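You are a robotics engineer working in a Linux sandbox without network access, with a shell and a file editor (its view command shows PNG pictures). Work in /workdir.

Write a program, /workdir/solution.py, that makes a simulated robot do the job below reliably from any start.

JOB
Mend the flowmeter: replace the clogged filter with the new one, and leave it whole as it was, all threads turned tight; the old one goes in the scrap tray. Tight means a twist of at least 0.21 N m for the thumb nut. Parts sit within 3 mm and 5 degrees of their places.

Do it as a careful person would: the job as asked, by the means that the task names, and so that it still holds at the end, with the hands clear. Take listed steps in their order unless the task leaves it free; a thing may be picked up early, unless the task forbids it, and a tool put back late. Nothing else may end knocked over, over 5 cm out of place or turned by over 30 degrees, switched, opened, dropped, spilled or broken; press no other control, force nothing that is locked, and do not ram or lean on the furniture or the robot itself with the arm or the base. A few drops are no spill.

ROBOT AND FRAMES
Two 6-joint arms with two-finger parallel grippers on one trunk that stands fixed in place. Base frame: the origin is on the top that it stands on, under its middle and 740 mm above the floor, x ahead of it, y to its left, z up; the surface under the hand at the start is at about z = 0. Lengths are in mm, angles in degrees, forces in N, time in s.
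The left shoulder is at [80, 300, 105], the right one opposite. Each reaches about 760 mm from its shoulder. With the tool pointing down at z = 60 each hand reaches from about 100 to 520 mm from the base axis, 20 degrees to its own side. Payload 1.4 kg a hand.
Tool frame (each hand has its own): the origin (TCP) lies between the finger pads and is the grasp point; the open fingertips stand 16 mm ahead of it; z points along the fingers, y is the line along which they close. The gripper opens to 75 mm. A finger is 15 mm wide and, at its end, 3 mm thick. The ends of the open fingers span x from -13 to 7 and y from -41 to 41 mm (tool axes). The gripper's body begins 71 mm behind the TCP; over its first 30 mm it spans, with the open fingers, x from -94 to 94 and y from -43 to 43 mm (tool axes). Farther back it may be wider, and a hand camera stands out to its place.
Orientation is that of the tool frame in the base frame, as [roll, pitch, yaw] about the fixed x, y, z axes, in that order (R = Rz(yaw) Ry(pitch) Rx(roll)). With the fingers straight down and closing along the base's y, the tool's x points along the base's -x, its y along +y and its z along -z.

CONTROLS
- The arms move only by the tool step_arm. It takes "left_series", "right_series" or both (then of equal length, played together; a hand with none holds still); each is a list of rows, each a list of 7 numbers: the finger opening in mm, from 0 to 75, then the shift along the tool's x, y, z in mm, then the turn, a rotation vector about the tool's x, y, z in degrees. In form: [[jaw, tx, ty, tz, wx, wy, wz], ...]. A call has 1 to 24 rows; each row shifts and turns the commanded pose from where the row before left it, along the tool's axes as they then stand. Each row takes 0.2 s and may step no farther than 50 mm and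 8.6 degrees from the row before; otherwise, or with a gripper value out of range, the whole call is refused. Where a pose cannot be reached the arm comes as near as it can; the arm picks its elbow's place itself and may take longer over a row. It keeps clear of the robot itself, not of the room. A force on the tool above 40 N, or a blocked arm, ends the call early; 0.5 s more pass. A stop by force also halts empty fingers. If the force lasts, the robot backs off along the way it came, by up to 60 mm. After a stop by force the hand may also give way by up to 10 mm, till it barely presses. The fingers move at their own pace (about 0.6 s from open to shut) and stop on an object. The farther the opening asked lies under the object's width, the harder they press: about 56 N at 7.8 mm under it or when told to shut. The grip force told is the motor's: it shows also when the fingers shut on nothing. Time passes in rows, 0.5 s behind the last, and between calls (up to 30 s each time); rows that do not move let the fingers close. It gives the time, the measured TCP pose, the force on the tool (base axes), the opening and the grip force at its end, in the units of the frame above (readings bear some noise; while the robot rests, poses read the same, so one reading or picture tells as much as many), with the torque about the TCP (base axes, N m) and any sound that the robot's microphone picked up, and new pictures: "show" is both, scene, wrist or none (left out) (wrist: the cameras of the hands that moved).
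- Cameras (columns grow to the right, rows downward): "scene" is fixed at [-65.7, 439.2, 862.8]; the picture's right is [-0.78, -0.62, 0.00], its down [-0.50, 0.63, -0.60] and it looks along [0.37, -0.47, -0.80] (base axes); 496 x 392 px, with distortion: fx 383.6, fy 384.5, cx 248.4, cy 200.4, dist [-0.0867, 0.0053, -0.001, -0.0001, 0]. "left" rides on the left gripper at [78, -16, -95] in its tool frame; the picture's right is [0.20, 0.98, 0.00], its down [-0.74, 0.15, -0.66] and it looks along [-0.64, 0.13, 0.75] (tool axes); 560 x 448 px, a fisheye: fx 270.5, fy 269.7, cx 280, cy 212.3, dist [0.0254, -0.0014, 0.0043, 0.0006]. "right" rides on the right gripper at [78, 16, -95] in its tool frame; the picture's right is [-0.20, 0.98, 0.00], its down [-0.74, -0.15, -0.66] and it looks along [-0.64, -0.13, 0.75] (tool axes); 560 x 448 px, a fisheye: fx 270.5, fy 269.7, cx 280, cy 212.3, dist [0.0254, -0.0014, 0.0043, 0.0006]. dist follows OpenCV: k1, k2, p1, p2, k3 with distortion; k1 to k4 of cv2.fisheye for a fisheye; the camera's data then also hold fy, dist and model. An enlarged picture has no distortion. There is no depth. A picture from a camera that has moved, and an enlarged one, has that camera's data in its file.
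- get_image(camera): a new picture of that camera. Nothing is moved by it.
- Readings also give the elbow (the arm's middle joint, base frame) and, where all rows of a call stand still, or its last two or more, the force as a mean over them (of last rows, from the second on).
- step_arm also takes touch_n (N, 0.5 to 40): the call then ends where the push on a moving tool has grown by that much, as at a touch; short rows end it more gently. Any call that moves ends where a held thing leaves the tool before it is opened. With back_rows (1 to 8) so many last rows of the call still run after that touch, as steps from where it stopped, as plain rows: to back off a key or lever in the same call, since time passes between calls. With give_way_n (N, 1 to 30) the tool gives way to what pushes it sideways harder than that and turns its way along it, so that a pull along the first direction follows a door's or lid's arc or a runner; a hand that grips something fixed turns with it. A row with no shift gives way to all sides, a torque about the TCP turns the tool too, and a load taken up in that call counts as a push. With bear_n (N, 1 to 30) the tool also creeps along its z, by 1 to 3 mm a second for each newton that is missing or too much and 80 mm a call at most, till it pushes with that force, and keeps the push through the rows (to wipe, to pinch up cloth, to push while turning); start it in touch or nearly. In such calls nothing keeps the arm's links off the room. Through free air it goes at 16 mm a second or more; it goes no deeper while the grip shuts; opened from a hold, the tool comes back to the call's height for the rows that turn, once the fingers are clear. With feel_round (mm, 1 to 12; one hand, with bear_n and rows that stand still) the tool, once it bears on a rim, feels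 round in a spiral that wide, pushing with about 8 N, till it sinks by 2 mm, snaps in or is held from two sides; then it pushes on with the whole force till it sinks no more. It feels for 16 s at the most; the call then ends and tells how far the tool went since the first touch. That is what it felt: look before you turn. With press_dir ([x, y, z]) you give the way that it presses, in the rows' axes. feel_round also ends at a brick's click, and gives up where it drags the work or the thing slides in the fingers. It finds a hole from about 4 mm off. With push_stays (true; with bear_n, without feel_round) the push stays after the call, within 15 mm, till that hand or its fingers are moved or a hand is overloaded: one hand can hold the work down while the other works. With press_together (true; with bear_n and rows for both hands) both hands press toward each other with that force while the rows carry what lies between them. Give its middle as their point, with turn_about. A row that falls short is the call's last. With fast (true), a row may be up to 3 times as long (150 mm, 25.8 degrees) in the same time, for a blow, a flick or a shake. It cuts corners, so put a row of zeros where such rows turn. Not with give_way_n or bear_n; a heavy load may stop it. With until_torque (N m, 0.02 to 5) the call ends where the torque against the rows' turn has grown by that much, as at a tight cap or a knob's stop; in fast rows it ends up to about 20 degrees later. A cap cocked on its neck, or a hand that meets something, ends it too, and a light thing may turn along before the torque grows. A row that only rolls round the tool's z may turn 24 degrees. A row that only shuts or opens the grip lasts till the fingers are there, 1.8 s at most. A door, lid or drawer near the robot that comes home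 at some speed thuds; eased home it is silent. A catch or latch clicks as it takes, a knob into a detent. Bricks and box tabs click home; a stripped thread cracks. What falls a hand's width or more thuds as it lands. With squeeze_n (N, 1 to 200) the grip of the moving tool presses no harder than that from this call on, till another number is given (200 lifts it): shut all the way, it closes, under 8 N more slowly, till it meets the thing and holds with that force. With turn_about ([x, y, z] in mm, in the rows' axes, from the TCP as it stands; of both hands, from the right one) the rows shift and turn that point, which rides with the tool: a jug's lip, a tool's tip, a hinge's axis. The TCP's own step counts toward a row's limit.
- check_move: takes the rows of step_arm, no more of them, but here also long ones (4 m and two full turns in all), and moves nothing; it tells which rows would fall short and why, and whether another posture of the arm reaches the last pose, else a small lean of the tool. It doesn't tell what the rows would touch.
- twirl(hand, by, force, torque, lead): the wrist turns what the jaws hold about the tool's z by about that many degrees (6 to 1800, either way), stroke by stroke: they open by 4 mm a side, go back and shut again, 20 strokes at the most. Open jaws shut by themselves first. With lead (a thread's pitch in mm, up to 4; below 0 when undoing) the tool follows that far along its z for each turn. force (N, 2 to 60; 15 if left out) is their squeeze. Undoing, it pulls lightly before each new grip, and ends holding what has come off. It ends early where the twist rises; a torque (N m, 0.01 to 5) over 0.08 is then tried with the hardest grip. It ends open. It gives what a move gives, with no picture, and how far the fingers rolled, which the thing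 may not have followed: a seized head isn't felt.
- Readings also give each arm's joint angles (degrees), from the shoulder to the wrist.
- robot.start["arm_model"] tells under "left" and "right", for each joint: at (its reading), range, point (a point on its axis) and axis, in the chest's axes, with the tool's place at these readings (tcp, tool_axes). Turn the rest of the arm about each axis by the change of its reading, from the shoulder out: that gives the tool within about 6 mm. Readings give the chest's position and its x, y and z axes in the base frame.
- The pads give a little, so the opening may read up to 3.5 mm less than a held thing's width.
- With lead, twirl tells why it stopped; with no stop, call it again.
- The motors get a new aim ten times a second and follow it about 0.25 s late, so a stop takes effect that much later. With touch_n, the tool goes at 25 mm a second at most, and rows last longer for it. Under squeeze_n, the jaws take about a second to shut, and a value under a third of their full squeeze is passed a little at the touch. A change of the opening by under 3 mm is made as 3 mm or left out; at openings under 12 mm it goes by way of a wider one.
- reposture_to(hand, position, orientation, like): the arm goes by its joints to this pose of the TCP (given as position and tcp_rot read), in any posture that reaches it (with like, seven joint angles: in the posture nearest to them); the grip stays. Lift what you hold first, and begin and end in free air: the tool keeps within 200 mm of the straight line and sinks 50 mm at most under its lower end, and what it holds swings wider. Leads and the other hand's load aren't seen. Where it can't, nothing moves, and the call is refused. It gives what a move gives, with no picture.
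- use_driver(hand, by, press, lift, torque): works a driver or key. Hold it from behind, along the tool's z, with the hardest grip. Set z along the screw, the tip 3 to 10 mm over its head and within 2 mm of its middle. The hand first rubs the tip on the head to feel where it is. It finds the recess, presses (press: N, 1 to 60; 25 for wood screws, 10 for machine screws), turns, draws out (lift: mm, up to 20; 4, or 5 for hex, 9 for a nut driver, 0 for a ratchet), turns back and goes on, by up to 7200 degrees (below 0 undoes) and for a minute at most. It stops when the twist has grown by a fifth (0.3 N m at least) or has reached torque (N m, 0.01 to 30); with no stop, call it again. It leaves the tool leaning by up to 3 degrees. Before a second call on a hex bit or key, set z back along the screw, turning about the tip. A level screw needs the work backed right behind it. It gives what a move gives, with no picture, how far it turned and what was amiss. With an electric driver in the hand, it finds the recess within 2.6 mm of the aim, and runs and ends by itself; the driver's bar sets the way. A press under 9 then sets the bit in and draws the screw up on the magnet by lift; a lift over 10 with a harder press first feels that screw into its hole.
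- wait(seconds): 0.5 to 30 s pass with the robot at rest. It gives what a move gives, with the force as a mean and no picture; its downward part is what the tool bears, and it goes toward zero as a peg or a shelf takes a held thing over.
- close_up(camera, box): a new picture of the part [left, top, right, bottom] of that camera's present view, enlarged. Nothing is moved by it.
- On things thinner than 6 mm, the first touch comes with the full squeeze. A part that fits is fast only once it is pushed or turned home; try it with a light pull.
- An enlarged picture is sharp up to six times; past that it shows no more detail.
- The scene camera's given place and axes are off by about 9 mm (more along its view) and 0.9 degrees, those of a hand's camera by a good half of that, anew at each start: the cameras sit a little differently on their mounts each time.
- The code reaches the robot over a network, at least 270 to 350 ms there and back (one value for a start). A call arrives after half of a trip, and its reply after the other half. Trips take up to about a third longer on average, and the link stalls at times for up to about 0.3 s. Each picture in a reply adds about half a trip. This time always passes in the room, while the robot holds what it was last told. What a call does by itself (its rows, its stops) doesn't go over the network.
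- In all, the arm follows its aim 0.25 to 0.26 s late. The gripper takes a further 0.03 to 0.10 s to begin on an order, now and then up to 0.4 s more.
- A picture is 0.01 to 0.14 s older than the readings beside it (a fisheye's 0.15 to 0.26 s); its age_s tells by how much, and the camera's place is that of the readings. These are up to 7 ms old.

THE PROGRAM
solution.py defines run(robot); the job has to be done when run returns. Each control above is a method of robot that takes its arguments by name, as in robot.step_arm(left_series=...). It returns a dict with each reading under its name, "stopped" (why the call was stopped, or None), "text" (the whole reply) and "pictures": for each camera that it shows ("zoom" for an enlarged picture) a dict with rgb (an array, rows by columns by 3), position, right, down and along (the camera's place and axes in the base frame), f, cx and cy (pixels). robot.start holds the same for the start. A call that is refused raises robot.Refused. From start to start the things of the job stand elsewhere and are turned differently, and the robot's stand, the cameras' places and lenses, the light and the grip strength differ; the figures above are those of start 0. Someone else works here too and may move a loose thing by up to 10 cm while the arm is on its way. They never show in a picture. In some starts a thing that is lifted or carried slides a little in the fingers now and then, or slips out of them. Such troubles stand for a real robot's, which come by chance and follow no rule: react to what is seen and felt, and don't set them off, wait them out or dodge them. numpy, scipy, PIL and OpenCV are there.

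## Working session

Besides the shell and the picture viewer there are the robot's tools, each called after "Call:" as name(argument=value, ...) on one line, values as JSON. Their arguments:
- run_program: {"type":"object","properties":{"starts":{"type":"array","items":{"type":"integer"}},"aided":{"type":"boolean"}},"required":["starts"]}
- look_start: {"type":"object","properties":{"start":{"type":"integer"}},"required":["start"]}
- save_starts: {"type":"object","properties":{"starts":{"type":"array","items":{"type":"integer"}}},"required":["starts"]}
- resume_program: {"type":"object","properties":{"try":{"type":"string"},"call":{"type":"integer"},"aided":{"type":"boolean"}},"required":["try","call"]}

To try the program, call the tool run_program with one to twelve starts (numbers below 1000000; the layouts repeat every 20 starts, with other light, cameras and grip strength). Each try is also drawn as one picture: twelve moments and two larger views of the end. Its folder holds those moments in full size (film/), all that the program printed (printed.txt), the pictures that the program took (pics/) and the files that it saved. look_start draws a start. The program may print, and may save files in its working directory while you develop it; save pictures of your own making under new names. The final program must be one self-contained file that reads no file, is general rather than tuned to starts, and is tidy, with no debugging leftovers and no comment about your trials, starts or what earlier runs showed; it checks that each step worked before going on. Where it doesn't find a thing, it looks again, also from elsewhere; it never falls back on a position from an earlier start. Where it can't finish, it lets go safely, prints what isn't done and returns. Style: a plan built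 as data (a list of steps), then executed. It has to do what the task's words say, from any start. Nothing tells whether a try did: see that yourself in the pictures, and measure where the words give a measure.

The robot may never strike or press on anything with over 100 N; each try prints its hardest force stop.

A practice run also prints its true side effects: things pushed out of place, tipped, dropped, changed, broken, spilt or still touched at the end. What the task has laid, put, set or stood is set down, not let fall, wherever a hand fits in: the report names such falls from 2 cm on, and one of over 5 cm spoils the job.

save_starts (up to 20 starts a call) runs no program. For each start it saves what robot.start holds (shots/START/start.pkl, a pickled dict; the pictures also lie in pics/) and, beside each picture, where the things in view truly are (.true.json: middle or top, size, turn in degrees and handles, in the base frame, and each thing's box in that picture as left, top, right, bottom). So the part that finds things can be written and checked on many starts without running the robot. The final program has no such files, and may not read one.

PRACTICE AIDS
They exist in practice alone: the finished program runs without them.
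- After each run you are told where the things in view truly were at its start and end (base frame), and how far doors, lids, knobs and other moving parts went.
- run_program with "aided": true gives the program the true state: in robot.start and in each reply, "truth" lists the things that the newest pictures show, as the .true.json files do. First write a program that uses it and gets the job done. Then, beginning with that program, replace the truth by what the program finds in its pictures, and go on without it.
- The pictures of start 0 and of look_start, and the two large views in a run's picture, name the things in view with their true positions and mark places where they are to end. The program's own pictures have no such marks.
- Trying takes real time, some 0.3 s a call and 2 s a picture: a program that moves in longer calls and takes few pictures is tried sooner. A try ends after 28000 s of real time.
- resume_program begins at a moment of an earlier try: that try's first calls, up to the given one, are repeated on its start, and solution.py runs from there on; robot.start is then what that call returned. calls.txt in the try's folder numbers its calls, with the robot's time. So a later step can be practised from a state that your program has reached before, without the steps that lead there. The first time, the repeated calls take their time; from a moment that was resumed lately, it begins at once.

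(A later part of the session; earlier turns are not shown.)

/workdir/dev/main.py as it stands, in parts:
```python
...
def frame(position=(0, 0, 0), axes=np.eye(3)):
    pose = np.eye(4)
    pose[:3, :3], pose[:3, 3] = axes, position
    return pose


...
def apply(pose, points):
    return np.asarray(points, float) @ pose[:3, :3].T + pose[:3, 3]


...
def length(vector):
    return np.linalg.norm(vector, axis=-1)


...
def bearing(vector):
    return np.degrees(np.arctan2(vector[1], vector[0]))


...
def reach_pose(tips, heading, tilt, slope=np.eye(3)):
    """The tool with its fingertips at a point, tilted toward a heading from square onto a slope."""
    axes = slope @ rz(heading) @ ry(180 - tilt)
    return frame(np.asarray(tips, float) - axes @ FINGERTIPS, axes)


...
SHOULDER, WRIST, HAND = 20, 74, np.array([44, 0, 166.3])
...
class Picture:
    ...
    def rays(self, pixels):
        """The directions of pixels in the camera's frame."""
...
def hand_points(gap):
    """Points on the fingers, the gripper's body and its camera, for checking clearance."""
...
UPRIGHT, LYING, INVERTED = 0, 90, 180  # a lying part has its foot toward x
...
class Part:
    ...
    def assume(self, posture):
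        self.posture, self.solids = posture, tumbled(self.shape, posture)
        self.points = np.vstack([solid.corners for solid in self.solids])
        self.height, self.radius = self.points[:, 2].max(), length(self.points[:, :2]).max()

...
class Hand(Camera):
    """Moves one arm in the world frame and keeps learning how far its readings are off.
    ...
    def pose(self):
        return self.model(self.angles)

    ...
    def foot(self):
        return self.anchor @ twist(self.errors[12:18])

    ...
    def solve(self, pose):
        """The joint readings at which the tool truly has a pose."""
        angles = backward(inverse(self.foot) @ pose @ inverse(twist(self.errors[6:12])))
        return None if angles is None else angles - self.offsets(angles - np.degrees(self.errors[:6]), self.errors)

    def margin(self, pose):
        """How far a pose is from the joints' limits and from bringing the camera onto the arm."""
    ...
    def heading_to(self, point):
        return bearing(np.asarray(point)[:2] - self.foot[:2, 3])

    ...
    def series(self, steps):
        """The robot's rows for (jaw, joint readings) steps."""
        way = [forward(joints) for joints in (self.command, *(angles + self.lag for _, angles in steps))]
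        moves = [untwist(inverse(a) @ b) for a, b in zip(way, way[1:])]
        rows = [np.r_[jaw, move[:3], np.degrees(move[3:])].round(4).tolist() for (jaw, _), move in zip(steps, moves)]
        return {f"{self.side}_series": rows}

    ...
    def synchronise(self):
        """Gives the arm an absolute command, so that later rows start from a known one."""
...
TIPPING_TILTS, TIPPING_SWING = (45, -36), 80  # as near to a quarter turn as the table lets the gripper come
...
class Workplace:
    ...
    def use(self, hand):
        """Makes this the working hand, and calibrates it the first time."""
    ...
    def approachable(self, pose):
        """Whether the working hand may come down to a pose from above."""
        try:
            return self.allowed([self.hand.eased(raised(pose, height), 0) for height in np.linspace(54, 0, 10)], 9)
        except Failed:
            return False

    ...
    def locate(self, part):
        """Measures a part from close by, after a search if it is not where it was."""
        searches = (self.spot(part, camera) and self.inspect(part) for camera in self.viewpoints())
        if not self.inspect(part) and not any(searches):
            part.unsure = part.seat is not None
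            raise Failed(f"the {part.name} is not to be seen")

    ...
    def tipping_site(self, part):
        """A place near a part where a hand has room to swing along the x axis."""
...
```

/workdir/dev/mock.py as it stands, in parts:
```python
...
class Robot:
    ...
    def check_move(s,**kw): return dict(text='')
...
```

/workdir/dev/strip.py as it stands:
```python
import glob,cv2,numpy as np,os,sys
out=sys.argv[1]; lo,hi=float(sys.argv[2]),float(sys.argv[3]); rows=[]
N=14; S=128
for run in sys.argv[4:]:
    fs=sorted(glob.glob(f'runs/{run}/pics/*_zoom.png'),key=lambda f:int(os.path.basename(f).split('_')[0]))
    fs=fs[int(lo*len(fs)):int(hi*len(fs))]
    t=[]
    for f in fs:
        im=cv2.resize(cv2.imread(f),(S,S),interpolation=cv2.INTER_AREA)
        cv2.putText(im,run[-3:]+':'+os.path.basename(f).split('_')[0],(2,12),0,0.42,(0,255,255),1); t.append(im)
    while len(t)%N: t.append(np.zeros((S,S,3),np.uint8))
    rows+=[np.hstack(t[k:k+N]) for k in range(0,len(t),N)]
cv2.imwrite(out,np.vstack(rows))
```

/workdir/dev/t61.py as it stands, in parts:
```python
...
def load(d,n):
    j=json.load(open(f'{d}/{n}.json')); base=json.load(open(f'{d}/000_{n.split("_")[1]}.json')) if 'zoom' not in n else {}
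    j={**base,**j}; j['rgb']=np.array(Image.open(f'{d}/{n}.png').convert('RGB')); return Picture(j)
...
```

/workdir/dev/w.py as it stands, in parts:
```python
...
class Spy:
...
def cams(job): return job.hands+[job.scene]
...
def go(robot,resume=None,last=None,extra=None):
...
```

View /workdir/runs/055_start656/film.png

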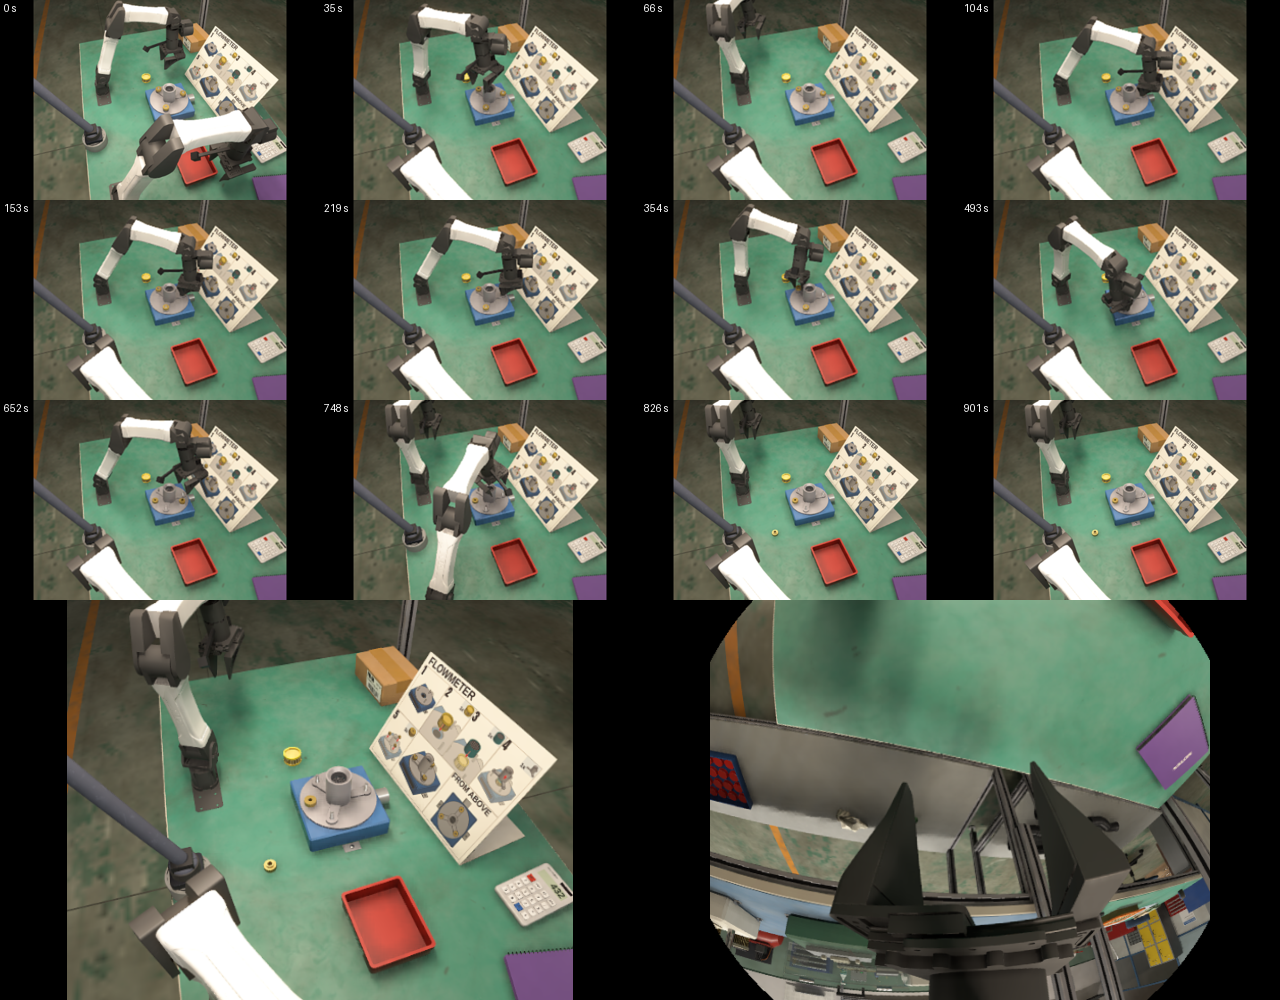

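View /workdir/view/s1.png

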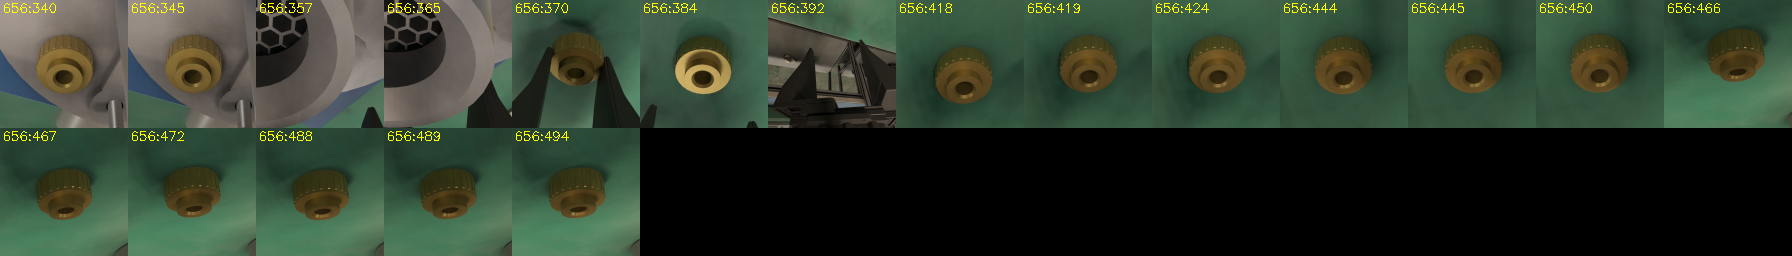

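```bash
cd /workdir && cat dev/w.py; ls dev; cat dev/mock.py | head -120
```

```text
# dev wrapper: logging, truth, state saving
import sys,pickle,time,functools
import main as M
from main import *
np.set_printoptions(precision=1,suppress=True,linewidth=200)
T00=time.time(); LOG=[]; OUT=open('trace.txt','w'); S=dict(calls=0,t=0,truth={},job=None,meter=None,depth=0)
def say(*a): print('%6.1f'%S['t'],' '*S['depth'],*a,file=OUT,flush=True)
class Spy:
    def __init__(s,robot): s.r=robot; s.start=robot.start; s.Refused=robot.Refused
    def __getattr__(s,n):
        f=getattr(s.r,n)
        def g(**kw):
            r=f(**kw); S['calls']+=1; S['t']=r.get('time_s',S['t'])
            if r.get('truth'): S['now']=r['truth']
            if r.get('stopped') or 'out of reach' in r['text']: say('!!',n,r['stopped'],[l for l in r['text'].split('\n') if not l.startswith(('right_','left_','chest','time'))])
            elif 'sound' in r['text'] or 'heard' in r['text']: say('!!',[l for l in r['text'].split('\n') if not l.startswith(('right_','left_','chest','time'))])
            return r
        return g
def truth(part):
    if S['meter'] is None or 'now' not in S: return None
    L=[t for t in S['now'] if part.name.startswith(t['name']) and 'centre' in t]
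    if not L: return None
    return L
def versus(part,pose):
    L=truth(part)
    if not L: return ''
    c=apply(pose,[17 if 'nozzle' in part.name else 0,0,20 if 'tray' in part.name else part.height/2])
    t=min(L,key=lambda t:length(np.array(t['centre'])-S['meter']-c))
    return 'err%s yaw %s tilt %s'%(c-(np.array(t['centre'])-S['meter']),t['yaw']+90,t['tilt'])
_fit=M.fit
def fit(picture,solids,guess,others,known,search):
    r=_fit(picture,solids,guess,others,known,search)
    LOG.append(dict(t=S['t'],pic={**picture.__dict__,'rgb':cv2.imencode('.jpg',picture.rgb.astype(np.uint8),[1,95])[1]},solids=solids,guess=guess,others=others,known=known,search=search,fit=r,who=sys._getframe(1).f_code.co_name))
    S['fit']='#%d share %.2f n %d'%(len(LOG)-1,r.share,r.count); return r
M.fit=fit
def hook(cls,name,after=None):
    f=getattr(cls,name)
    def g(self,*a,**k):
        if not after: say(name,*[x.name for x in a if isinstance(x,Part)]); S['depth']+=1
        S['fit']=''; old=self.hand.pose if cls is Job else None
        try: r=f(self,*a,**k)
        except Exception as e: say('EXC',name,repr(e)); raise
        finally:
            if not after: S['depth']-=1
        o=after and after(self,r,old,*a)
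        if o: say(name,*o)
        return r
    setattr(cls,name,g)
def d6(T): v=untwist(T); return np.r_[v[:3],np.degrees(v[3:])]
hook(Job,'look_at_meter',lambda j,r,old:(r,S['fit'],d6(inverse(old)@j.hand.pose)))
hook(Job,'sight',lambda j,r,old,p,c,*a:(p.name,c.name,r,S['fit'],'P%d'%p.posture,*((p.pose[:3,3],'%.1f'%bearing(p.pose[:,0]),versus(p,p.pose)) if r else ())))
hook(Job,'check_hold',lambda j,r,old,*a:(r,S['fit'],(j.hand.pose@j.hand.hold)[:3,3],'lean %.1f'%lean(j.hand.pose@j.hand.hold),'yaw %.1f'%bearing((j.hand.pose@j.hand.hold)[:,0]),'hold',j.hand.hold[:3,3],versus(j.hand.held,j.hand.pose@j.hand.hold)))
hook(Job,'best',lambda j,r,old,*a:(j.hand.side,r and np.hstack([x for x in r if np.ndim(x)<2])))
hook(Job,'spot_meter',lambda j,r,old,c:(c.name,r is not None,S['fit']))
hook(Job,'move_robot',lambda j,r,old,*a:(inverse(j.posts.pose)[:3,3],'%.1f'%bearing(inverse(j.posts.pose)[:,0]),S['meter']))
hook(Hand,'allows',lambda h,r,old,*a:('no',) if not r else None)
for n in ('free_spot','tipping_site'): hook(Job,n,lambda j,r,old,*a:(r[:3,3],bearing(r[:,0]).round()))
hook(Job,'travel',lambda j,r,old,g,*a:(j.hand.side,apply(g,FINGERTIPS),'off',j.hand.pose[:3,3]-g[:3,3],'lag',j.hand.lag))
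hook(Hand,'ease_down',lambda h,r,old,p,*a:(apply(p,FINGERTIPS),'off',h.pose[:3,3]-p[:3,3]))
hook(Hand,'slide',lambda h,r,old,p,*a:(apply(p,FINGERTIPS),'off',h.pose[:3,3]-p[:3,3],'F',h.sense('wrist_force')) if sys._getframe(2).f_code.co_name!='ease_down' else None)
hook(Hand,'move',lambda h,r,old,p,*a:('tz',h.sense('torque')[2],'gap',h.sense('finger_gap'),'yawlag %.1f'%wrapped(bearing(h.pose[:,1])-bearing(p[-1][:,1])),'off',h.pose[:3,3]-p[-1][:3,3],'F',h.sense('wrist_force')) if sys._getframe(2).f_code.co_name=='tighten' else None)
hook(Hand,'grip',lambda h,r,old,*a:(a,h.sense('finger_gap'),h.sense('grasp_force')))
hook(Hand,'synchronise',lambda h,r,old,*a:(h.lag,))
hook(Hand,'calibrate_mount',lambda h,r,old,*a:(r,S['fit']))
for n in 'locate use take_stance spin take put let_go tighten spot recover drop_out lies_at swing_back tip_over stand_up'.split(): hook(Job,n)
def cams(job): return job.hands+[job.scene]
def mark(job,tag):
    rb=job.scene.robot
    for h in cams(job): h.robot=None
    pickle.dump((job,S['calls'],S['meter'],tag),open(f"state_{S['calls']}.pkl",'wb'))
    for h in cams(job): h.robot=rb
    say('== MARK',tag,'call',S['calls'],'rt %.0f'%(time.time()-T00))
def finish(): pickle.dump(LOG,open('fits.pkl','wb'))
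def go(robot,resume=None,last=None,extra=None):
    rb=Spy(robot); first=0
    if resume:
        job,S['calls'],S['meter'],(first,_)=pickle.load(open(f'/workdir/runs/{resume[0]}/state_{resume[1]}.pkl','rb'))
        for h in cams(job): h.robot=rb
        fresh=Job(rb)
        for a,b in zip(job.parts+job.hands,fresh.parts+fresh.hands):
            for k,v in b.__dict__.items():
                if k not in a.__dict__ or k in ('shape','waist','squeeze','marks','face'): a.__dict__[k]=v
            if isinstance(a,Part): a.assume(a.posture)
    else:
        tr={t['name']:t for t in robot.start.get('truth') or []}
        if 'inlet nozzle' in tr: S['meter']=((np.array(tr['inlet nozzle']['centre'])-[17,0,93])/10).round()*10
        job=Job(rb)
    try:
        steps=plan(job)
        for i in range(first,last or len(steps)):
            mark(job,(i,steps[i][0]))
            if execute(job,steps[i:i+1]): print('NOT DONE',steps[i][0]); break
        else: mark(job,(last,'end')); print('done t=%.0f'%S['t'])
        if extra: extra(job)
    finally: finish()
    return job
PICS=[]
def shot(job,tag,around=None,radius=60):
    h=job.hand; p=h.picture(around,radius)
    PICS.append(dict(tag=tag,pic={**p.__dict__,'rgb':p.rgb.astype(np.uint8)},view=h.view,mount=h.mount,gap=h.sense('finger_gap'),truth=S.get('now'),meter=S['meter'],hold=h.hold)); pickle.dump(PICS,open('shots.pkl','wb'))
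def tour(job,tag,at,radius,views=((0,10,45),(60,25,35),(-60,25,35),(0,40,20))):
    h=job.hand; at=np.array(at,float)
    for swing,tilt,up in views:
        job.travel(h.eased(reach_pose(at+[0,0,up+radius/2],h.heading_to(at)+swing,tilt)))
        if length(at[:2])<120: job.look_at_meter()
        shot(job,tag,at,radius)
_pat=Picture.pattern
def pattern(p,pts): r=_pat(p,pts); say('pattern %.3f'%r); return r
Picture.pattern=pattern
def views(job,part,tag):
    job.locate(part); h=job.hand; solids=job.solids()
    tips=apply(part.pose,[0,0,part.height+30]); n=0
    for swing,tilt in ((0,10),(60,25),(-60,-10),(0,40),(-50,25),(70,-20)):
        pose=reach_pose(tips,h.heading_to(tips)+swing,tilt)
        if h.margin(pose)<3 or clearance(apply(pose,hand_points(h.jaw)),solids)<10 or not job.approachable(pose): continue
        job.travel(pose); shot(job,(part.name,tag,swing,tilt),apply(part.pose,[0,0,part.height/2]),part.radius+part.height/2+9); PICS[-1].update(pose=part.pose,others=job.bodies(h,part))
    shot(job,(part.name,tag,'whole')); PICS[-1].update(pose=part.pose,others=job.bodies(h,part))
    job.rest(); c=job.scene
    for p in (c.picture(),c.picture(apply(part.pose,[0,0,part.height/2]),part.radius+part.height/2+30)):
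        PICS.append(dict(tag=(part.name,tag,'scene'),pic={**p.__dict__,'rgb':p.rgb.astype(np.uint8)},view=c.view,pose=part.pose,others=job.bodies(c,part),truth=S.get('now'),meter=S['meter']))
    pickle.dump(PICS,open('shots.pkl','wb'))
    job.locate(part)
def inject(robot,odds,most=3):
    """dev only: lets held parts fall in mid-carry"""
    rng=np.random.default_rng(int(abs(robot.start['left_position'][0]*977+robot.start['right_position'][1]*131))+int(time.time())%1000); left=[most]; _t=Job.travel
    def travel(j,goal):
        h=j.hand; names=[f.f_code.co_name for f in (sys._getframe(k) for k in range(1,7))]
        if h.held and left[0] and 'recover' not in names and 'tip_over' not in names and rng.random()<odds.get(h.held.name.split()[1],0):
            left[0]-=1; P=line(h.aim,goal,10); P=P[rng.integers(len(P))].copy(); tip=apply(P,FINGERTIPS); tip[2]=rng.uniform(150,170) if length(tip[:2])<190 else rng.uniform(90,130)
            _t(j,h.eased(reach_pose(tip,h.heading_to(tip)+rng.choice([-70,70]),rng.choice([-35,50]))))
            say('!! INJECTED DROP',h.held.name,(h.pose@h.hold)[:3,3],'lean %d'%lean(h.pose@h.hold)); w=h.held.width
            h.play([(w+14,h.command-h.lag)]); h.grip(0)
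        _t(j,goal)
    Job.travel=travel
def inject2(robot,odds,most=3,seed=0):
    """dev only: lets held parts fall at a random row of their real way"""
    rng=np.random.default_rng(int(abs(robot.start['left_position'][0]*977+robot.start['right_position'][1]*131))+seed); left=[most]; _t=Job.travel; _r=Hand.run; due=[None]
    def travel(j,goal):
        h=j.hand; names=[f.f_code.co_name for f in (sys._getframe(k) for k in range(1,7))]
        if h.held and left[0] and 'recover' not in names and 'tip_over' not in names and rng.random()<odds.get(h.held.name.split()[1],0):
            due[0]=rng.uniform(0,1); left[0]-=1
        try: _t(j,goal)
        finally: due[0]=None
    def run(h,steps,learn=0.0,**kw):
        if due[0] is not None and h.held:
            rise=sys._getframe(2).f_code.co_name=='rise'; u=due[0]
            if not rise or u<0.25:
                k=int(len(steps)*(u*4 if rise else max(u-0.25,0)/0.75 if u>=0.25 else u)); due[0]=None; w=h.held.width
                P=h.model(steps[k][1])@h.hold; say('!! INJECTED DROP',h.held.name,P[:3,3],'lean %d'%lean(P),'row',k,'of',len(steps))
                h.play(steps[:k]+[(min(w+12,75),a) for _,a in steps[k:k+2]]+[(min(w+12,75),steps[k:k+2][-1][1])]); h.grip(0)
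        return _r(h,steps,learn,**kw)
    Job.travel=travel; Hand.run=run
__pycache__
build.py
cal.pkl
dbg.py
dims.py
dims2.py
ed.py
f79.pkl
g.py
hand.py
holds.py
kin.py
lm.py
main.py
mock.py
models.py
mont.py
sol_040_standalone.py
sol_046_standalone.py
sol_049_standalone.py
sol_051_standalone.py
sol_go.py
sol_inject.py
sol_inject2.py
strip.py
sum.py
survey.py
t1.py
t10.py
t11.py
t12.py
t13.py
t14.py
t15.py
t16.py
t17.py
t2.py
t20.py
t21.py
t22.py
t23.py
t24.py
t25.py
t26.py
t27.py
t3.py
t30.py
t31.py
t32.py
t33.py
t34.py
t35.py
t36.py
t37.py
t38.py
t4.py
t40.py
t41.py
t42.py
t43.py
t44.py
t45.py
t46.py
t47.py
t48.py
t5.py
t50.py
t51.py
t52.py
t53.py
t54.py
t55.py
t56.py
t57.py
t58.py
t59.py
t6.py
t60.py
t61.py
t62.py
t63.pkl
t63.py
t64.py
t65.pkl
t65.py
t66.py
t67.py
t7.py
t8.py
t9.py
tc8.pkl
v.py
vis.py
w.py
x.py
# kinematic mock: python3 dev/mock.py layouts seed  (seed>0: loose things get moved)
import os; os.environ['OMP_NUM_THREADS']=os.environ['OPENBLAS_NUM_THREADS']='1'
import traceback,sys,pickle,json,glob,time; sys.path.insert(0,'/workdir/dev')
import main as M
from main import *
cv2.setNumThreads(1); np.set_printoptions(precision=0,suppress=True,linewidth=200)
class Ref(Exception): pass
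class Robot:
    Refused=Ref
    def __init__(s,n):
        s.start=pickle.load(open(f'/workdir/shots/{n}/start.pkl','rb')); s.r=dict(s.start); s.t=0; s.worst={}; s.job=None; s.step=''
        s.T={k:frame(s.r[k+'_position'],Rotation.from_euler('xyz',s.r[k+'_tcp_rot'],True).as_matrix()) for k in FOOT}
        s.things={}
        for f in glob.glob(f'/workdir/shots/{n}/pics/*.true.json'):
            d=json.load(open(f)); s.things.update({t['name']:t for t in (d if isinstance(d,list) else d['things'])})
        s.meter=((np.array(s.things['inlet nozzle']['centre'])-[17,0,93])/10).round()*10
        s.tall={}
        for k in ('leaflet','carton','calculator','notebook'):
            if k in s.things:
                t=s.things[k]; a,b,c=np.array(t['size'])/2
                P=box((-a,a),(-b,b),[0])+(box((-a,a),(30,40),[2*c]) if k=='leaflet' else box((-a,a),(-b,b),[2*c]))
                s.tall[k]=Block(P,UNKNOWN).moved(frame([*(t['centre']-s.meter)[:2],0],rz(t['yaw'])))
    def note(s,k,v):
        if v<s.worst.get(k,(1e9,))[0]: s.worst[k]=(round(v),s.step,'/'.join(f.name for f in traceback.extract_stack() if f.name in 'inspect take put take_stance spin tighten hover use'.split()))
    def step_arm(s,**kw):
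        k='left' if 'left_series' in kw else 'right'; s.r=dict(s.r,text='',stopped=None); j=s.job; h=j.hands[k!='left']
        for row in kw[k+'_series']:
            f=3 if kw.get('fast') else 1
            if length(np.array(row[1:4]))>50*f or length(np.array(row[4:]))>8.6*f: raise Ref(f'row too long {row}')
            s.T[k]=s.T[k]@frame(row[1:4],turn(np.radians(row[4:]))); s.t+=.2
            q=backward(frame(-FOOT[k])@s.T[k]); s.note('limit',min(*(q-JOINT_LOW),*(JOINT_HIGH-q)))
            cam=rz(-q[0])@apply(forward(q),HAND_CAMERA); tip=apply(forward(q),FINGERTIPS)
            s.note('self',min(length(cam-[0,0,min(cam[2],-30)])-112,length(tip[:2])-160+.5*(tip[2]+105)))
            if j.truth:
                P=frame(-s.meter)@s.T[k]; pts=apply(P,hand_points(row[0]))
                if h.held: pts=np.vstack([pts,apply(P@h.hold,h.held.points)])
                A=rz(q[0]); p=FOOT[k]-s.meter+A[:,0]*20; J=[p]
                for a,l in zip(q[1:4],([0,0,UPPER_ARM],FOREARM,[0,0,WRIST])): A=A@ry(a); p=p+A@l; J.append(p)
                J.append(apply(P,[-44,0,-90])); arm=np.vstack([np.linspace(a,b,8) for a,b in zip(J,J[1:])])
                for n,b in s.tall.items(): s.note(n[:4],b.distance(pts).min()); s.note(n[:4]+'A',b.distance(arm).min()-40)
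                s.note('pole',length(arm[:,:2]+s.meter[:2]).min()-65)
        gap=row[0]
        if h.held: gap=h.held.width-1.5
        elif gap<19: gap=min(j.parts[2:-1],key=lambda p:length(j.truth[p][:3,3]+[0,0,p.grip_height]-apply(h.pose,FINGERTIPS))).width-1.5
        s.t+=1; s.r.update({k+'_finger_gap':gap,k+'_position':s.T[k][:3,3],k+'_tcp_rot':Rotation.from_matrix(s.T[k][:3,:3]).as_euler('xyz',True),k+'_torque':[0,0,.6*(row[0]==0)]}); return s.r
    def wait(s,**kw): return s.r
    def check_move(s,**kw): return dict(text='')
    def reposture_to(s,**kw): return s.r
class FakePic:
    def __init__(s,j): s.j=j
    def hues(s,p):
        j=s.j; S=[x.moved(j.truth[q]) for q in j.truth for x in q.solids]+list(j.rb.tall.values())
        W=TABLE+j.rb.meter
        return np.where((np.min([x.distance(TABLE) for x in S],0)>0)&(W[...,0]>-30)&(abs(W[...,1])<680),GREEN,METAL)
class J(Job):
    truth=None
    def look_at_meter(s): return True
    def check_hold(s): return True
    def find_meter(s):
        rb=s.rb; m=frame(rb.meter); s.scene.mount=s.scene.mount@m; s.posts.pose=inverse(m)
        for h in s.hands: h.anchor=inverse(m)@h.anchor
        s.truth={p:p.pose.copy() for p in s.parts if p.pose is not None}
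        for p in (s.new_filter,s.tray): t=rb.things[p.name]; s.truth[p]=frame([*(t['centre']-rb.meter)[:2],0],rz(t['yaw']))
        return True
    def seen(s,part,camera):
        v=camera.view; return len(Outline(camera.lens,part.solids,v@s.truth[part],s.bodies(camera,part)).points)
    def sight(s,part,camera,guess,doubt=3,yaws=0,share=0):
        if length(guess[:3,3]-s.truth[part][:3,3])<9 and s.seen(part,camera)>14: part.pose=s.truth[part].copy(); return True
        return False
    def spot(s,part,camera):
        if camera is s.scene or s.seen(part,camera)>14: part.pose=s.truth[part].copy(); return True
    def press_down(s,pose,h,near): s.hand.slide(pose); return 0
    def let_go(s,part): s.truth[part]=part.pose.copy(); Job.let_go(s,part)
    def spin(s,nut,st,turns,sq): Job.spin(s,nut,st,.1,sq); nut.pose[2,3]=70 if sq>40 else 62; s.rb.note('stroke',abs(st[1]-st[2]))
    def free_spot(s,p,*a): r=Job.free_spot(s,p,*a); s.log.append('%s@%s'%(p.name[-6:],r[:2,3]+s.rb.meter[:2])); return r
    def take(s,p,*a): r=Job.take(s,p,*a); s.log.append(s.hand.side[0].upper()); return r
Hand.calibrate_mount=lambda h:True
def shove(j,p,rng):
    for _ in range(50):
        P=frame([*polar(rng.uniform(50,100),rng.uniform(0,360)),0])@j.truth[p]@frame(axes=rz(rng.uniform(-20,20))); P[2,3]=0
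        S=[x.moved(j.truth[q]) for q in j.truth if q is not p for x in q.solids]+list(j.rb.tall.values())
        pts=apply(P,p.points); pts=np.vstack([pts,(pts+P[:3,3])/2])
        if min(x.distance(pts).min() for x in S)>12 and P[0,3]+j.rb.meter[0]>60: j.truth[p]=P; j.log.append('%s->%s'%(p.name[-6:],P[:2,3]+j.rb.meter[:2])); return
def one(n,seed):
    rb=Robot(n); j=rb.job=J(rb); j.rb=rb; j.log=[]; rng=np.random.default_rng(seed*100+n); t0=time.time()
    for h in j.hands: h.errors[:]=0
    Camera.picture=lambda c,*a:FakePic(j)
    for i,st in enumerate(plan(j)):
        rb.step=i
        if seed:
            p={10:j.tray,11:j.new_filter,12:j.straightener,13:j.nozzle,15:j.nuts[1]}.get(i)
            if p: shove(j,p,rng)
        if execute(j,[st]): print('NOT DONE',st[0]); break
    print(n,'t%d rt%d'%(rb.t,time.time()-t0),' '.join(j.log),{k:v for k,v in rb.worst.items() if v[0]<{'limit':1,'self':3,'stroke':70}.get(k,25)},flush=True)
if __name__=='__main__':
    for n in eval(sys.argv[1]): one(n,int(sys.argv[2]))
```

```bash
cd /workdir && cp solution.py dev/sol_055_standalone.py && cp -r src src_055
cat > solution.py <<'E'
import sys; sys.path.insert(0,'/workdir/dev')
from w import *
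def run(robot): go(robot,last=8)
E
python3 dev/strip.py view/s1.png 0.42 1 055_start652; python3 dev/strip.py view/s2.png 0.48 1 055_start654 055_start651
```

```text
(no output)
```

View /workdir/view/s1.png

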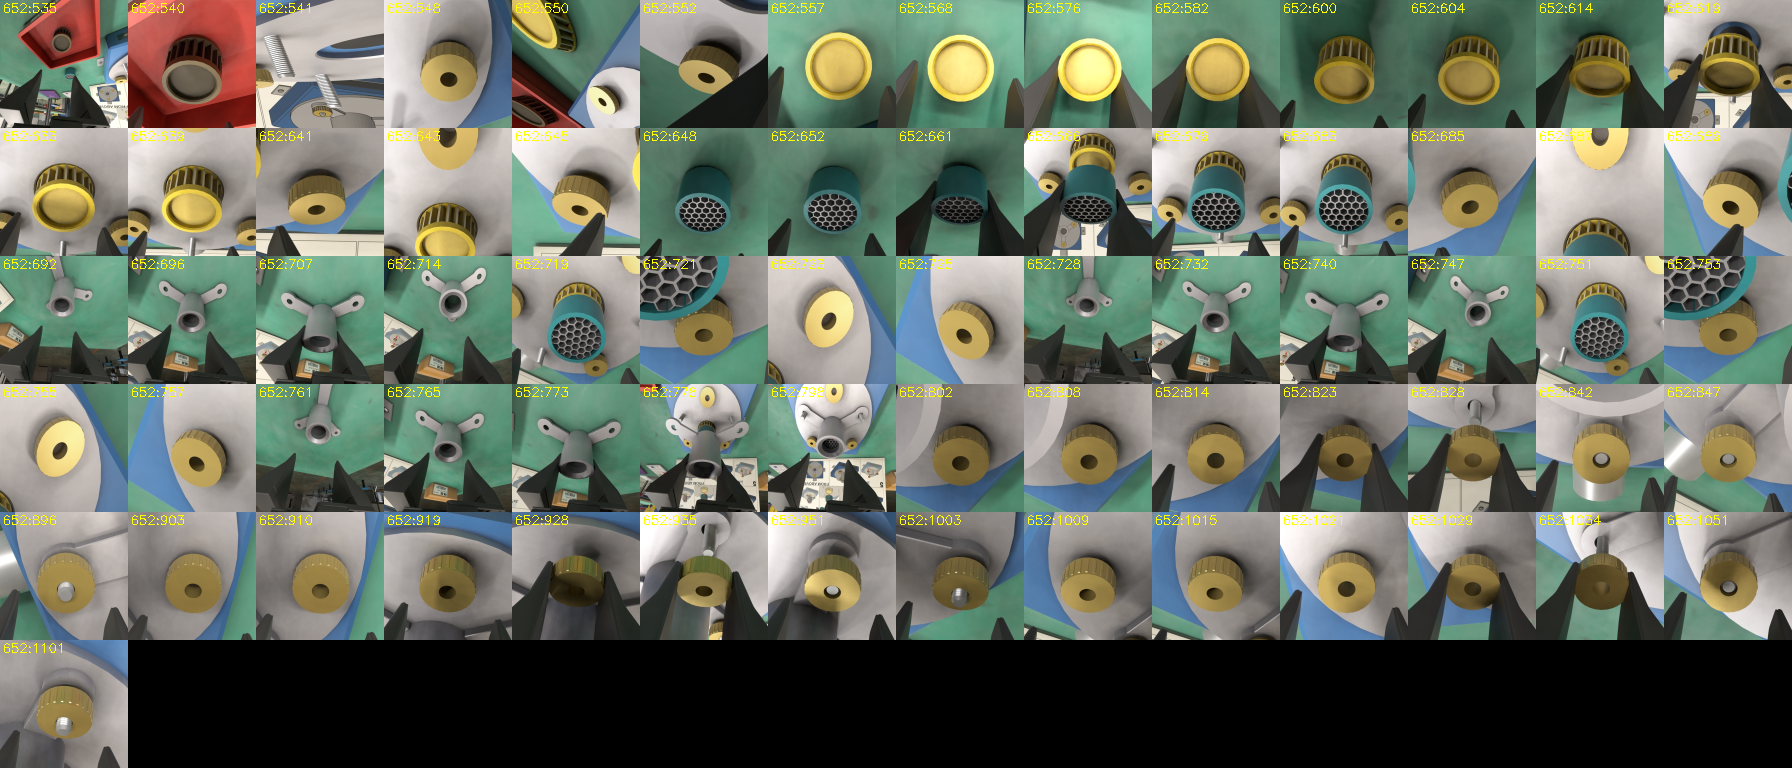

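View /workdir/view/s2.png

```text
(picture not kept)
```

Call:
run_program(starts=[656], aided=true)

```text
start 656: the program ran to its end; ended at 607 s after 278 calls; force stops 0; side effects: none; picture: runs/056_start656/film.png
truly, at the start (base frame, mm): new filter middle [299.0, 312.0, 14.0], turned -57.0 degrees; flow straightener middle [360.0, 100.0, 91.0], turned -90.0 degrees; inlet nozzle middle [377.0, 100.0, 93.0], turned -90.0 degrees; thumb nut middle [428.0, 100.0, 70.0], turned -90.0 degrees; thumb nut middle [326.0, 159.0, 70.0], turned -90.0 degrees; thumb nut middle [326.0, 41.0, 70.0], turned -90.0 degrees; scrap top [360.0, -210.0, 4.0], turned -88.0 degrees; scrap tray middle [360.0, -210.0, 20.0], turned -88.0 degrees; notebook middle [640.0, -430.0, 7.0], turned -104.0 degrees; leaflet middle [637.0, 97.0, 133.0], turned -82.0 degrees; calculator middle [690.0, -240.0, 10.0], turned -84.0 degrees; carton middle [680.0, 570.0, 40.0], turned -85.0 degrees
truly, at the end (base frame, mm): new filter middle [299.0, 312.0, 14.0], turned -57.0 degrees; flow straightener middle [360.0, 100.0, 91.0], turned -90.0 degrees; inlet nozzle middle [377.0, 100.0, 93.0], turned -90.0 degrees; thumb nut middle [395.0, 160.0, 64.0], turned -82.0 degrees; thumb nut middle [292.0, 100.0, 64.0], turned 115.0 degrees; thumb nut middle [395.0, 42.0, 64.0], turned -158.0 degrees; scrap top [360.0, -210.0, 4.0], turned -88.0 degrees; leaflet middle [637.0, 97.0, 133.0], turned -82.0 degrees; scrap tray middle [360.0, -210.0, 20.0], turned -88.0 degrees; calculator middle [690.0, -240.0, 10.0], turned -84.0 degrees
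done t=605
```

```bash
cd /workdir && cp dev/main.py solution.py && cat runs/055_start656/pics/384_zoom.json | head -40; cat > dev/t70.py <<'E'
import sys,json,pickle; sys.path.insert(0,'/workdir/dev')
from main import *
np.set_printoptions(precision=1,suppress=True,linewidth=200)
for n in (384,418,424,450,472):
    d=json.load(open(f'/workdir/runs/055_start656/pics/{n}_zoom.json'))
    p=np.array(d['position']); a=np.array(d['along']); print(n,p,p+a*(10-p[2])/a[2])
E
python3 dev/t70.py; grep -n "tipping\|TIPPING" -r src | head -20; grep -h "tipping_site \[" runs/*/trace.txt | wc -l
```

```text
{"position": [124.8, 83.2, 148.3], "right": [0.8018, 0.5961, -0.0417], "down": [0.4272, -0.5232, 0.7374], "along": [0.4178, -0.609, -0.6742], "f": 1450.8, "cx": 265.3, "cy": 620.7, "age_s": 0.207}384 [124.8  83.2 148.3] [210.5 -41.7  10. ]
418 [220.7 -94.  141.7] [140.7  53.8  10. ]
424 [220.1 -91.7 143.6] [136.1  56.1  10. ]
450 [ 153.1 -100.8  146.2] [181.3  62.4  10. ]
472 [270.8 -91.3  81.4] [-129.   241.3   10. ]
src/5_place.py:5:TIPPING_TILTS, TIPPING_SWING = (45, -36), 80  # as near to a quarter turn as the table lets the gripper come
src/5_place.py:348:    def tipping_site(self, part):
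src/5_place.py:352:        across, cost = unit(away) @ rz(-TIPPING_SWING)[:2, :2], length(GRID - part.pose[:2, 3]) + length(GRID) / 2
src/6_job.py:150:        tilts = TIPPING_TILTS[::1 if foot_first else -1]
src/6_job.py:169:            site = self.tipping_site(part) if site is None else site
57
```

```bash
cd /workdir && cat > dev/t70.py <<'E'
import sys,json,pickle; sys.path.insert(0,'/workdir/dev')
from main import *
np.set_printoptions(precision=1,suppress=True,linewidth=200)
for n in (384,418,424,450,472):
    f=f'/workdir/runs/055_start656/pics/{n}_zoom'
    d=json.load(open(f+'.json')); d['rgb']=cv2.imread(f+'.png'); P=Picture(d)
    r=P.pose[:3,:3]@P.rays(P.size/2.); p=P.pose[:3,3]; print(n,p+r*(8-p[2])/r[2])
job,calls,meter,_=pickle.load(open('/workdir/runs/056_start656/state_278.pkl','rb'))
print(meter,[ (h.side,h.foot[:3,3]+meter,h.calibrated) for h in job.hands], job.posts.pose[:3,3]+meter)
nut=job.nuts[2]
for xy in ((170,10),(180,10),(190,10),(180,0),(180,20)):
    at=np.array(xy)-meter[:2]
    near=min(job.hands,key=lambda h:length(at-h.foot[:2,3]))
    heading=near.heading_to(at)+80
    poses=[reach_pose([*at,6.5],heading,t) for t in TIPPING_TILTS]
    print(xy,near.side,'heading %.0f'%heading)
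    for h in job.hands:
        for p in poses:
            pts=apply(p,hand_points(40))
            print('   ',h.side,'margin %.1f'%h.margin(p),h.solve(p),'trunk %.0f'%(length(pts[:,:2]+meter[:2]).min()),'wrist',apply(p,-HAND)+meter)
E
python3 dev/t70.py
```

```text
384 [178.8   3.7   8. ]
418 [161.8  -1.9   8. ]
424 [156.9   3.8   8. ]
450 [165.    9.7   8. ]
472 [142.2   9.5   8. ]
[360. 100.   0.] [('left', array([ 47.5, 297.8, 101.8]), True), ('right', array([  43.8, -308.8,  105. ]), False)] [-17.1  -9.    0. ]
(170, 10) left heading 13
    left margin 14.7 [ -84.5   16.8  114.2   59.4  -43.7 -103.3] trunk 14 wrist [ 75.8 -11.8 167.6]
    left margin 16.2 [-44.4  35.3  97.7  71.8  30.5 -54.1] trunk 150 wrist [310.2  42.5 127.2]
    right margin 46.1 [ 83.7   8.6 126.2  27.   41.9  63.8] trunk 14 wrist [ 75.8 -11.8 167.6]
    right margin -1.3 [ 52.8  53.7  66.1  89.3 -22.2  34.1] trunk 150 wrist [310.2  42.5 127.2]
(180, 10) left heading 15
    left margin 15.0 [ -82.6   17.5  113.3   59.4  -43.7 -103. ] trunk 23 wrist [ 86.4 -14.6 167.6]
    left margin 15.9 [-42.9  36.   96.5  72.1  30.6 -54.3] trunk 158 wrist [319.2  46.6 127.2]
    right margin 47.4 [ 81.6   7.7 127.6  23.3  40.6  59.1] trunk 23 wrist [ 86.4 -14.6 167.6]
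    right margin -4.3 [ 52.2  56.4  61.2  92.3 -21.1  32. ] trunk 158 wrist [319.2  46.6 127.2]
(190, 10) left heading 16
    left margin 15.4 [ -80.7   18.3  112.3   59.4  -43.7 -102.6] trunk 33 wrist [ 97.2 -17.2 167.6]
    left margin 15.5 [-41.6  36.7  95.3  72.5  30.6 -54.6] trunk 167 wrist [328.2  50.5 127.2]
    right margin 46.2 [ 79.5   7.  128.8  19.9  39.2  54.6] trunk 33 wrist [ 97.2 -17.2 167.6]
    right margin -7.5 [ 51.6  59.2  55.9  95.5 -19.9  30. ] trunk 167 wrist [328.2  50.5 127.2]
(180, 0) left heading 14
    left margin 15.7 [ -82.9   19.1  111.1   59.5  -43.8 -102.3] trunk 23 wrist [ 86.1 -23.4 167.6]
    left margin 15.0 [-44.2  37.5  93.8  73.   30.7 -54.9] trunk 157 wrist [319.7  34.8 127.2]
    right margin 45.5 [ 81.4   6.  129.5  23.6  40.8  59.8] trunk 23 wrist [ 86.1 -23.4 167.6]
    right margin -2.2 [ 51.2  53.9  65.8  90.2 -20.9  31.8] trunk 157 wrist [319.7  34.8 127.2]
(180, 20) left heading 15
    left margin 14.3 [ -82.3   16.   115.4   59.3  -43.6 -103.7] trunk 25 wrist [ 86.8  -5.8 167.6]
    left margin 16.7 [-41.6  34.5  99.1  71.3  30.4 -53.8] trunk 160 wrist [318.7  58.4 127.2]
    right margin 47.6 [ 81.8   9.4 125.7  23.1  40.4  58.3] trunk 25 wrist [ 86.8  -5.8 167.6]
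    right margin -6.8 [ 53.2  59.1  56.   94.8 -21.1  32.2] trunk 160 wrist [318.7  58.4 127.2]
```

```bash
cd /workdir && cat > dev/sol_r656.py <<'E'
import sys; sys.path.insert(0,'/workdir/dev')
from w import *
import w
def load(robot):
    rb=Spy(robot)
    job,S['calls'],S['meter'],_=pickle.load(open('/workdir/runs/056_start656/state_278.pkl','rb'))
    for h in cams(job): h.robot=rb
    for h in job.hands:
        h.reply=robot.start; h.command=h.angles; h.lag=np.zeros(6); h.jaw=75; h.synchronise()
    nut=job.nuts[2]; nut.pose=frame([178-360,4-100,0]); nut.assume(INVERTED); nut.unsure=nut.fallen=True
    return job,nut
def run(robot):
    job,nut=load(robot)
    _al=Hand.allows
    job.locate(nut); site=job.tipping_site(nut)
    print('nut',nut.pose[:3,3]+S['meter'],nut.posture,'site',site[:3,3]+S['meter'],bearing(site[:,0]).round())
    poses=[reach_pose(apply(site,[0,0,nut.grip_height]),bearing(site[:,0]),t) for t in TIPPING_TILTS]
    for h in job.hands:
        job.use(h)
        for p,t in zip(poses,TIPPING_TILTS):
            print(h.side,'tilt',t,'margin %.1f'%h.margin(p),'approachable',job.approachable(p))
            if h.margin(p)>0:
                st=[(75,a) for a in np.linspace(h.command-h.lag,h.solve(p),20)[1:]]
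                print('   ',robot.check_move(**h.series(st))['text'][:330].replace('\n',' '))
    site=job.tipping_site(nut); print('site after calibration',site[:3,3]+S['meter'],bearing(site[:,0]).round())
E
cp dev/sol_r656.py solution.py
```

```text
(no output)
```

Call:
resume_program(try="055_start656", call=457, aided=true)

```text
start 656: the program ran to its end; ended at 1001 s after 51 calls; force stops 0; side effects: none; picture: runs/057_start656/film.png
truly, at the start (base frame, mm): new filter middle [299.0, 312.0, 14.0], turned -57.0 degrees; flow straightener middle [360.0, 100.0, 91.0], turned -90.0 degrees; inlet nozzle middle [377.0, 100.0, 93.0], turned -90.0 degrees; thumb nut middle [428.0, 100.0, 70.0], turned -90.0 degrees; thumb nut middle [326.0, 159.0, 70.0], turned -90.0 degrees; thumb nut middle [326.0, 41.0, 70.0], turned -90.0 degrees; scrap top [360.0, -210.0, 4.0], turned -88.0 degrees; scrap tray middle [360.0, -210.0, 20.0], turned -88.0 degrees; notebook middle [640.0, -430.0, 7.0], turned -104.0 degrees; leaflet middle [637.0, 97.0, 133.0], turned -82.0 degrees; calculator middle [690.0, -240.0, 10.0], turned -84.0 degrees; carton middle [680.0, 570.0, 40.0], turned -85.0 degrees
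truly, at the end (base frame, mm): 
nut [169.5  -5.7  -0.9] 180 site [165. -10.   0.] 148.0
left tilt 45 margin -38.8 approachable False
left tilt -36 margin -6.9 approachable False
right tilt 45 margin 20.1 approachable True
    every row is in reach
right tilt -36 margin 18.3 approachable False
    right hand would fall short: row 18, 19 (row 18: the arm would meet the robot's body; short by 7.0 mm and 4.0 degrees; no clear posture reaches the last pose from here; it does with the tool turned by [-2.0, 27.0, -12.0] degrees about the base axes)
site after calibration [170.  -5.   0.] 149.0
```

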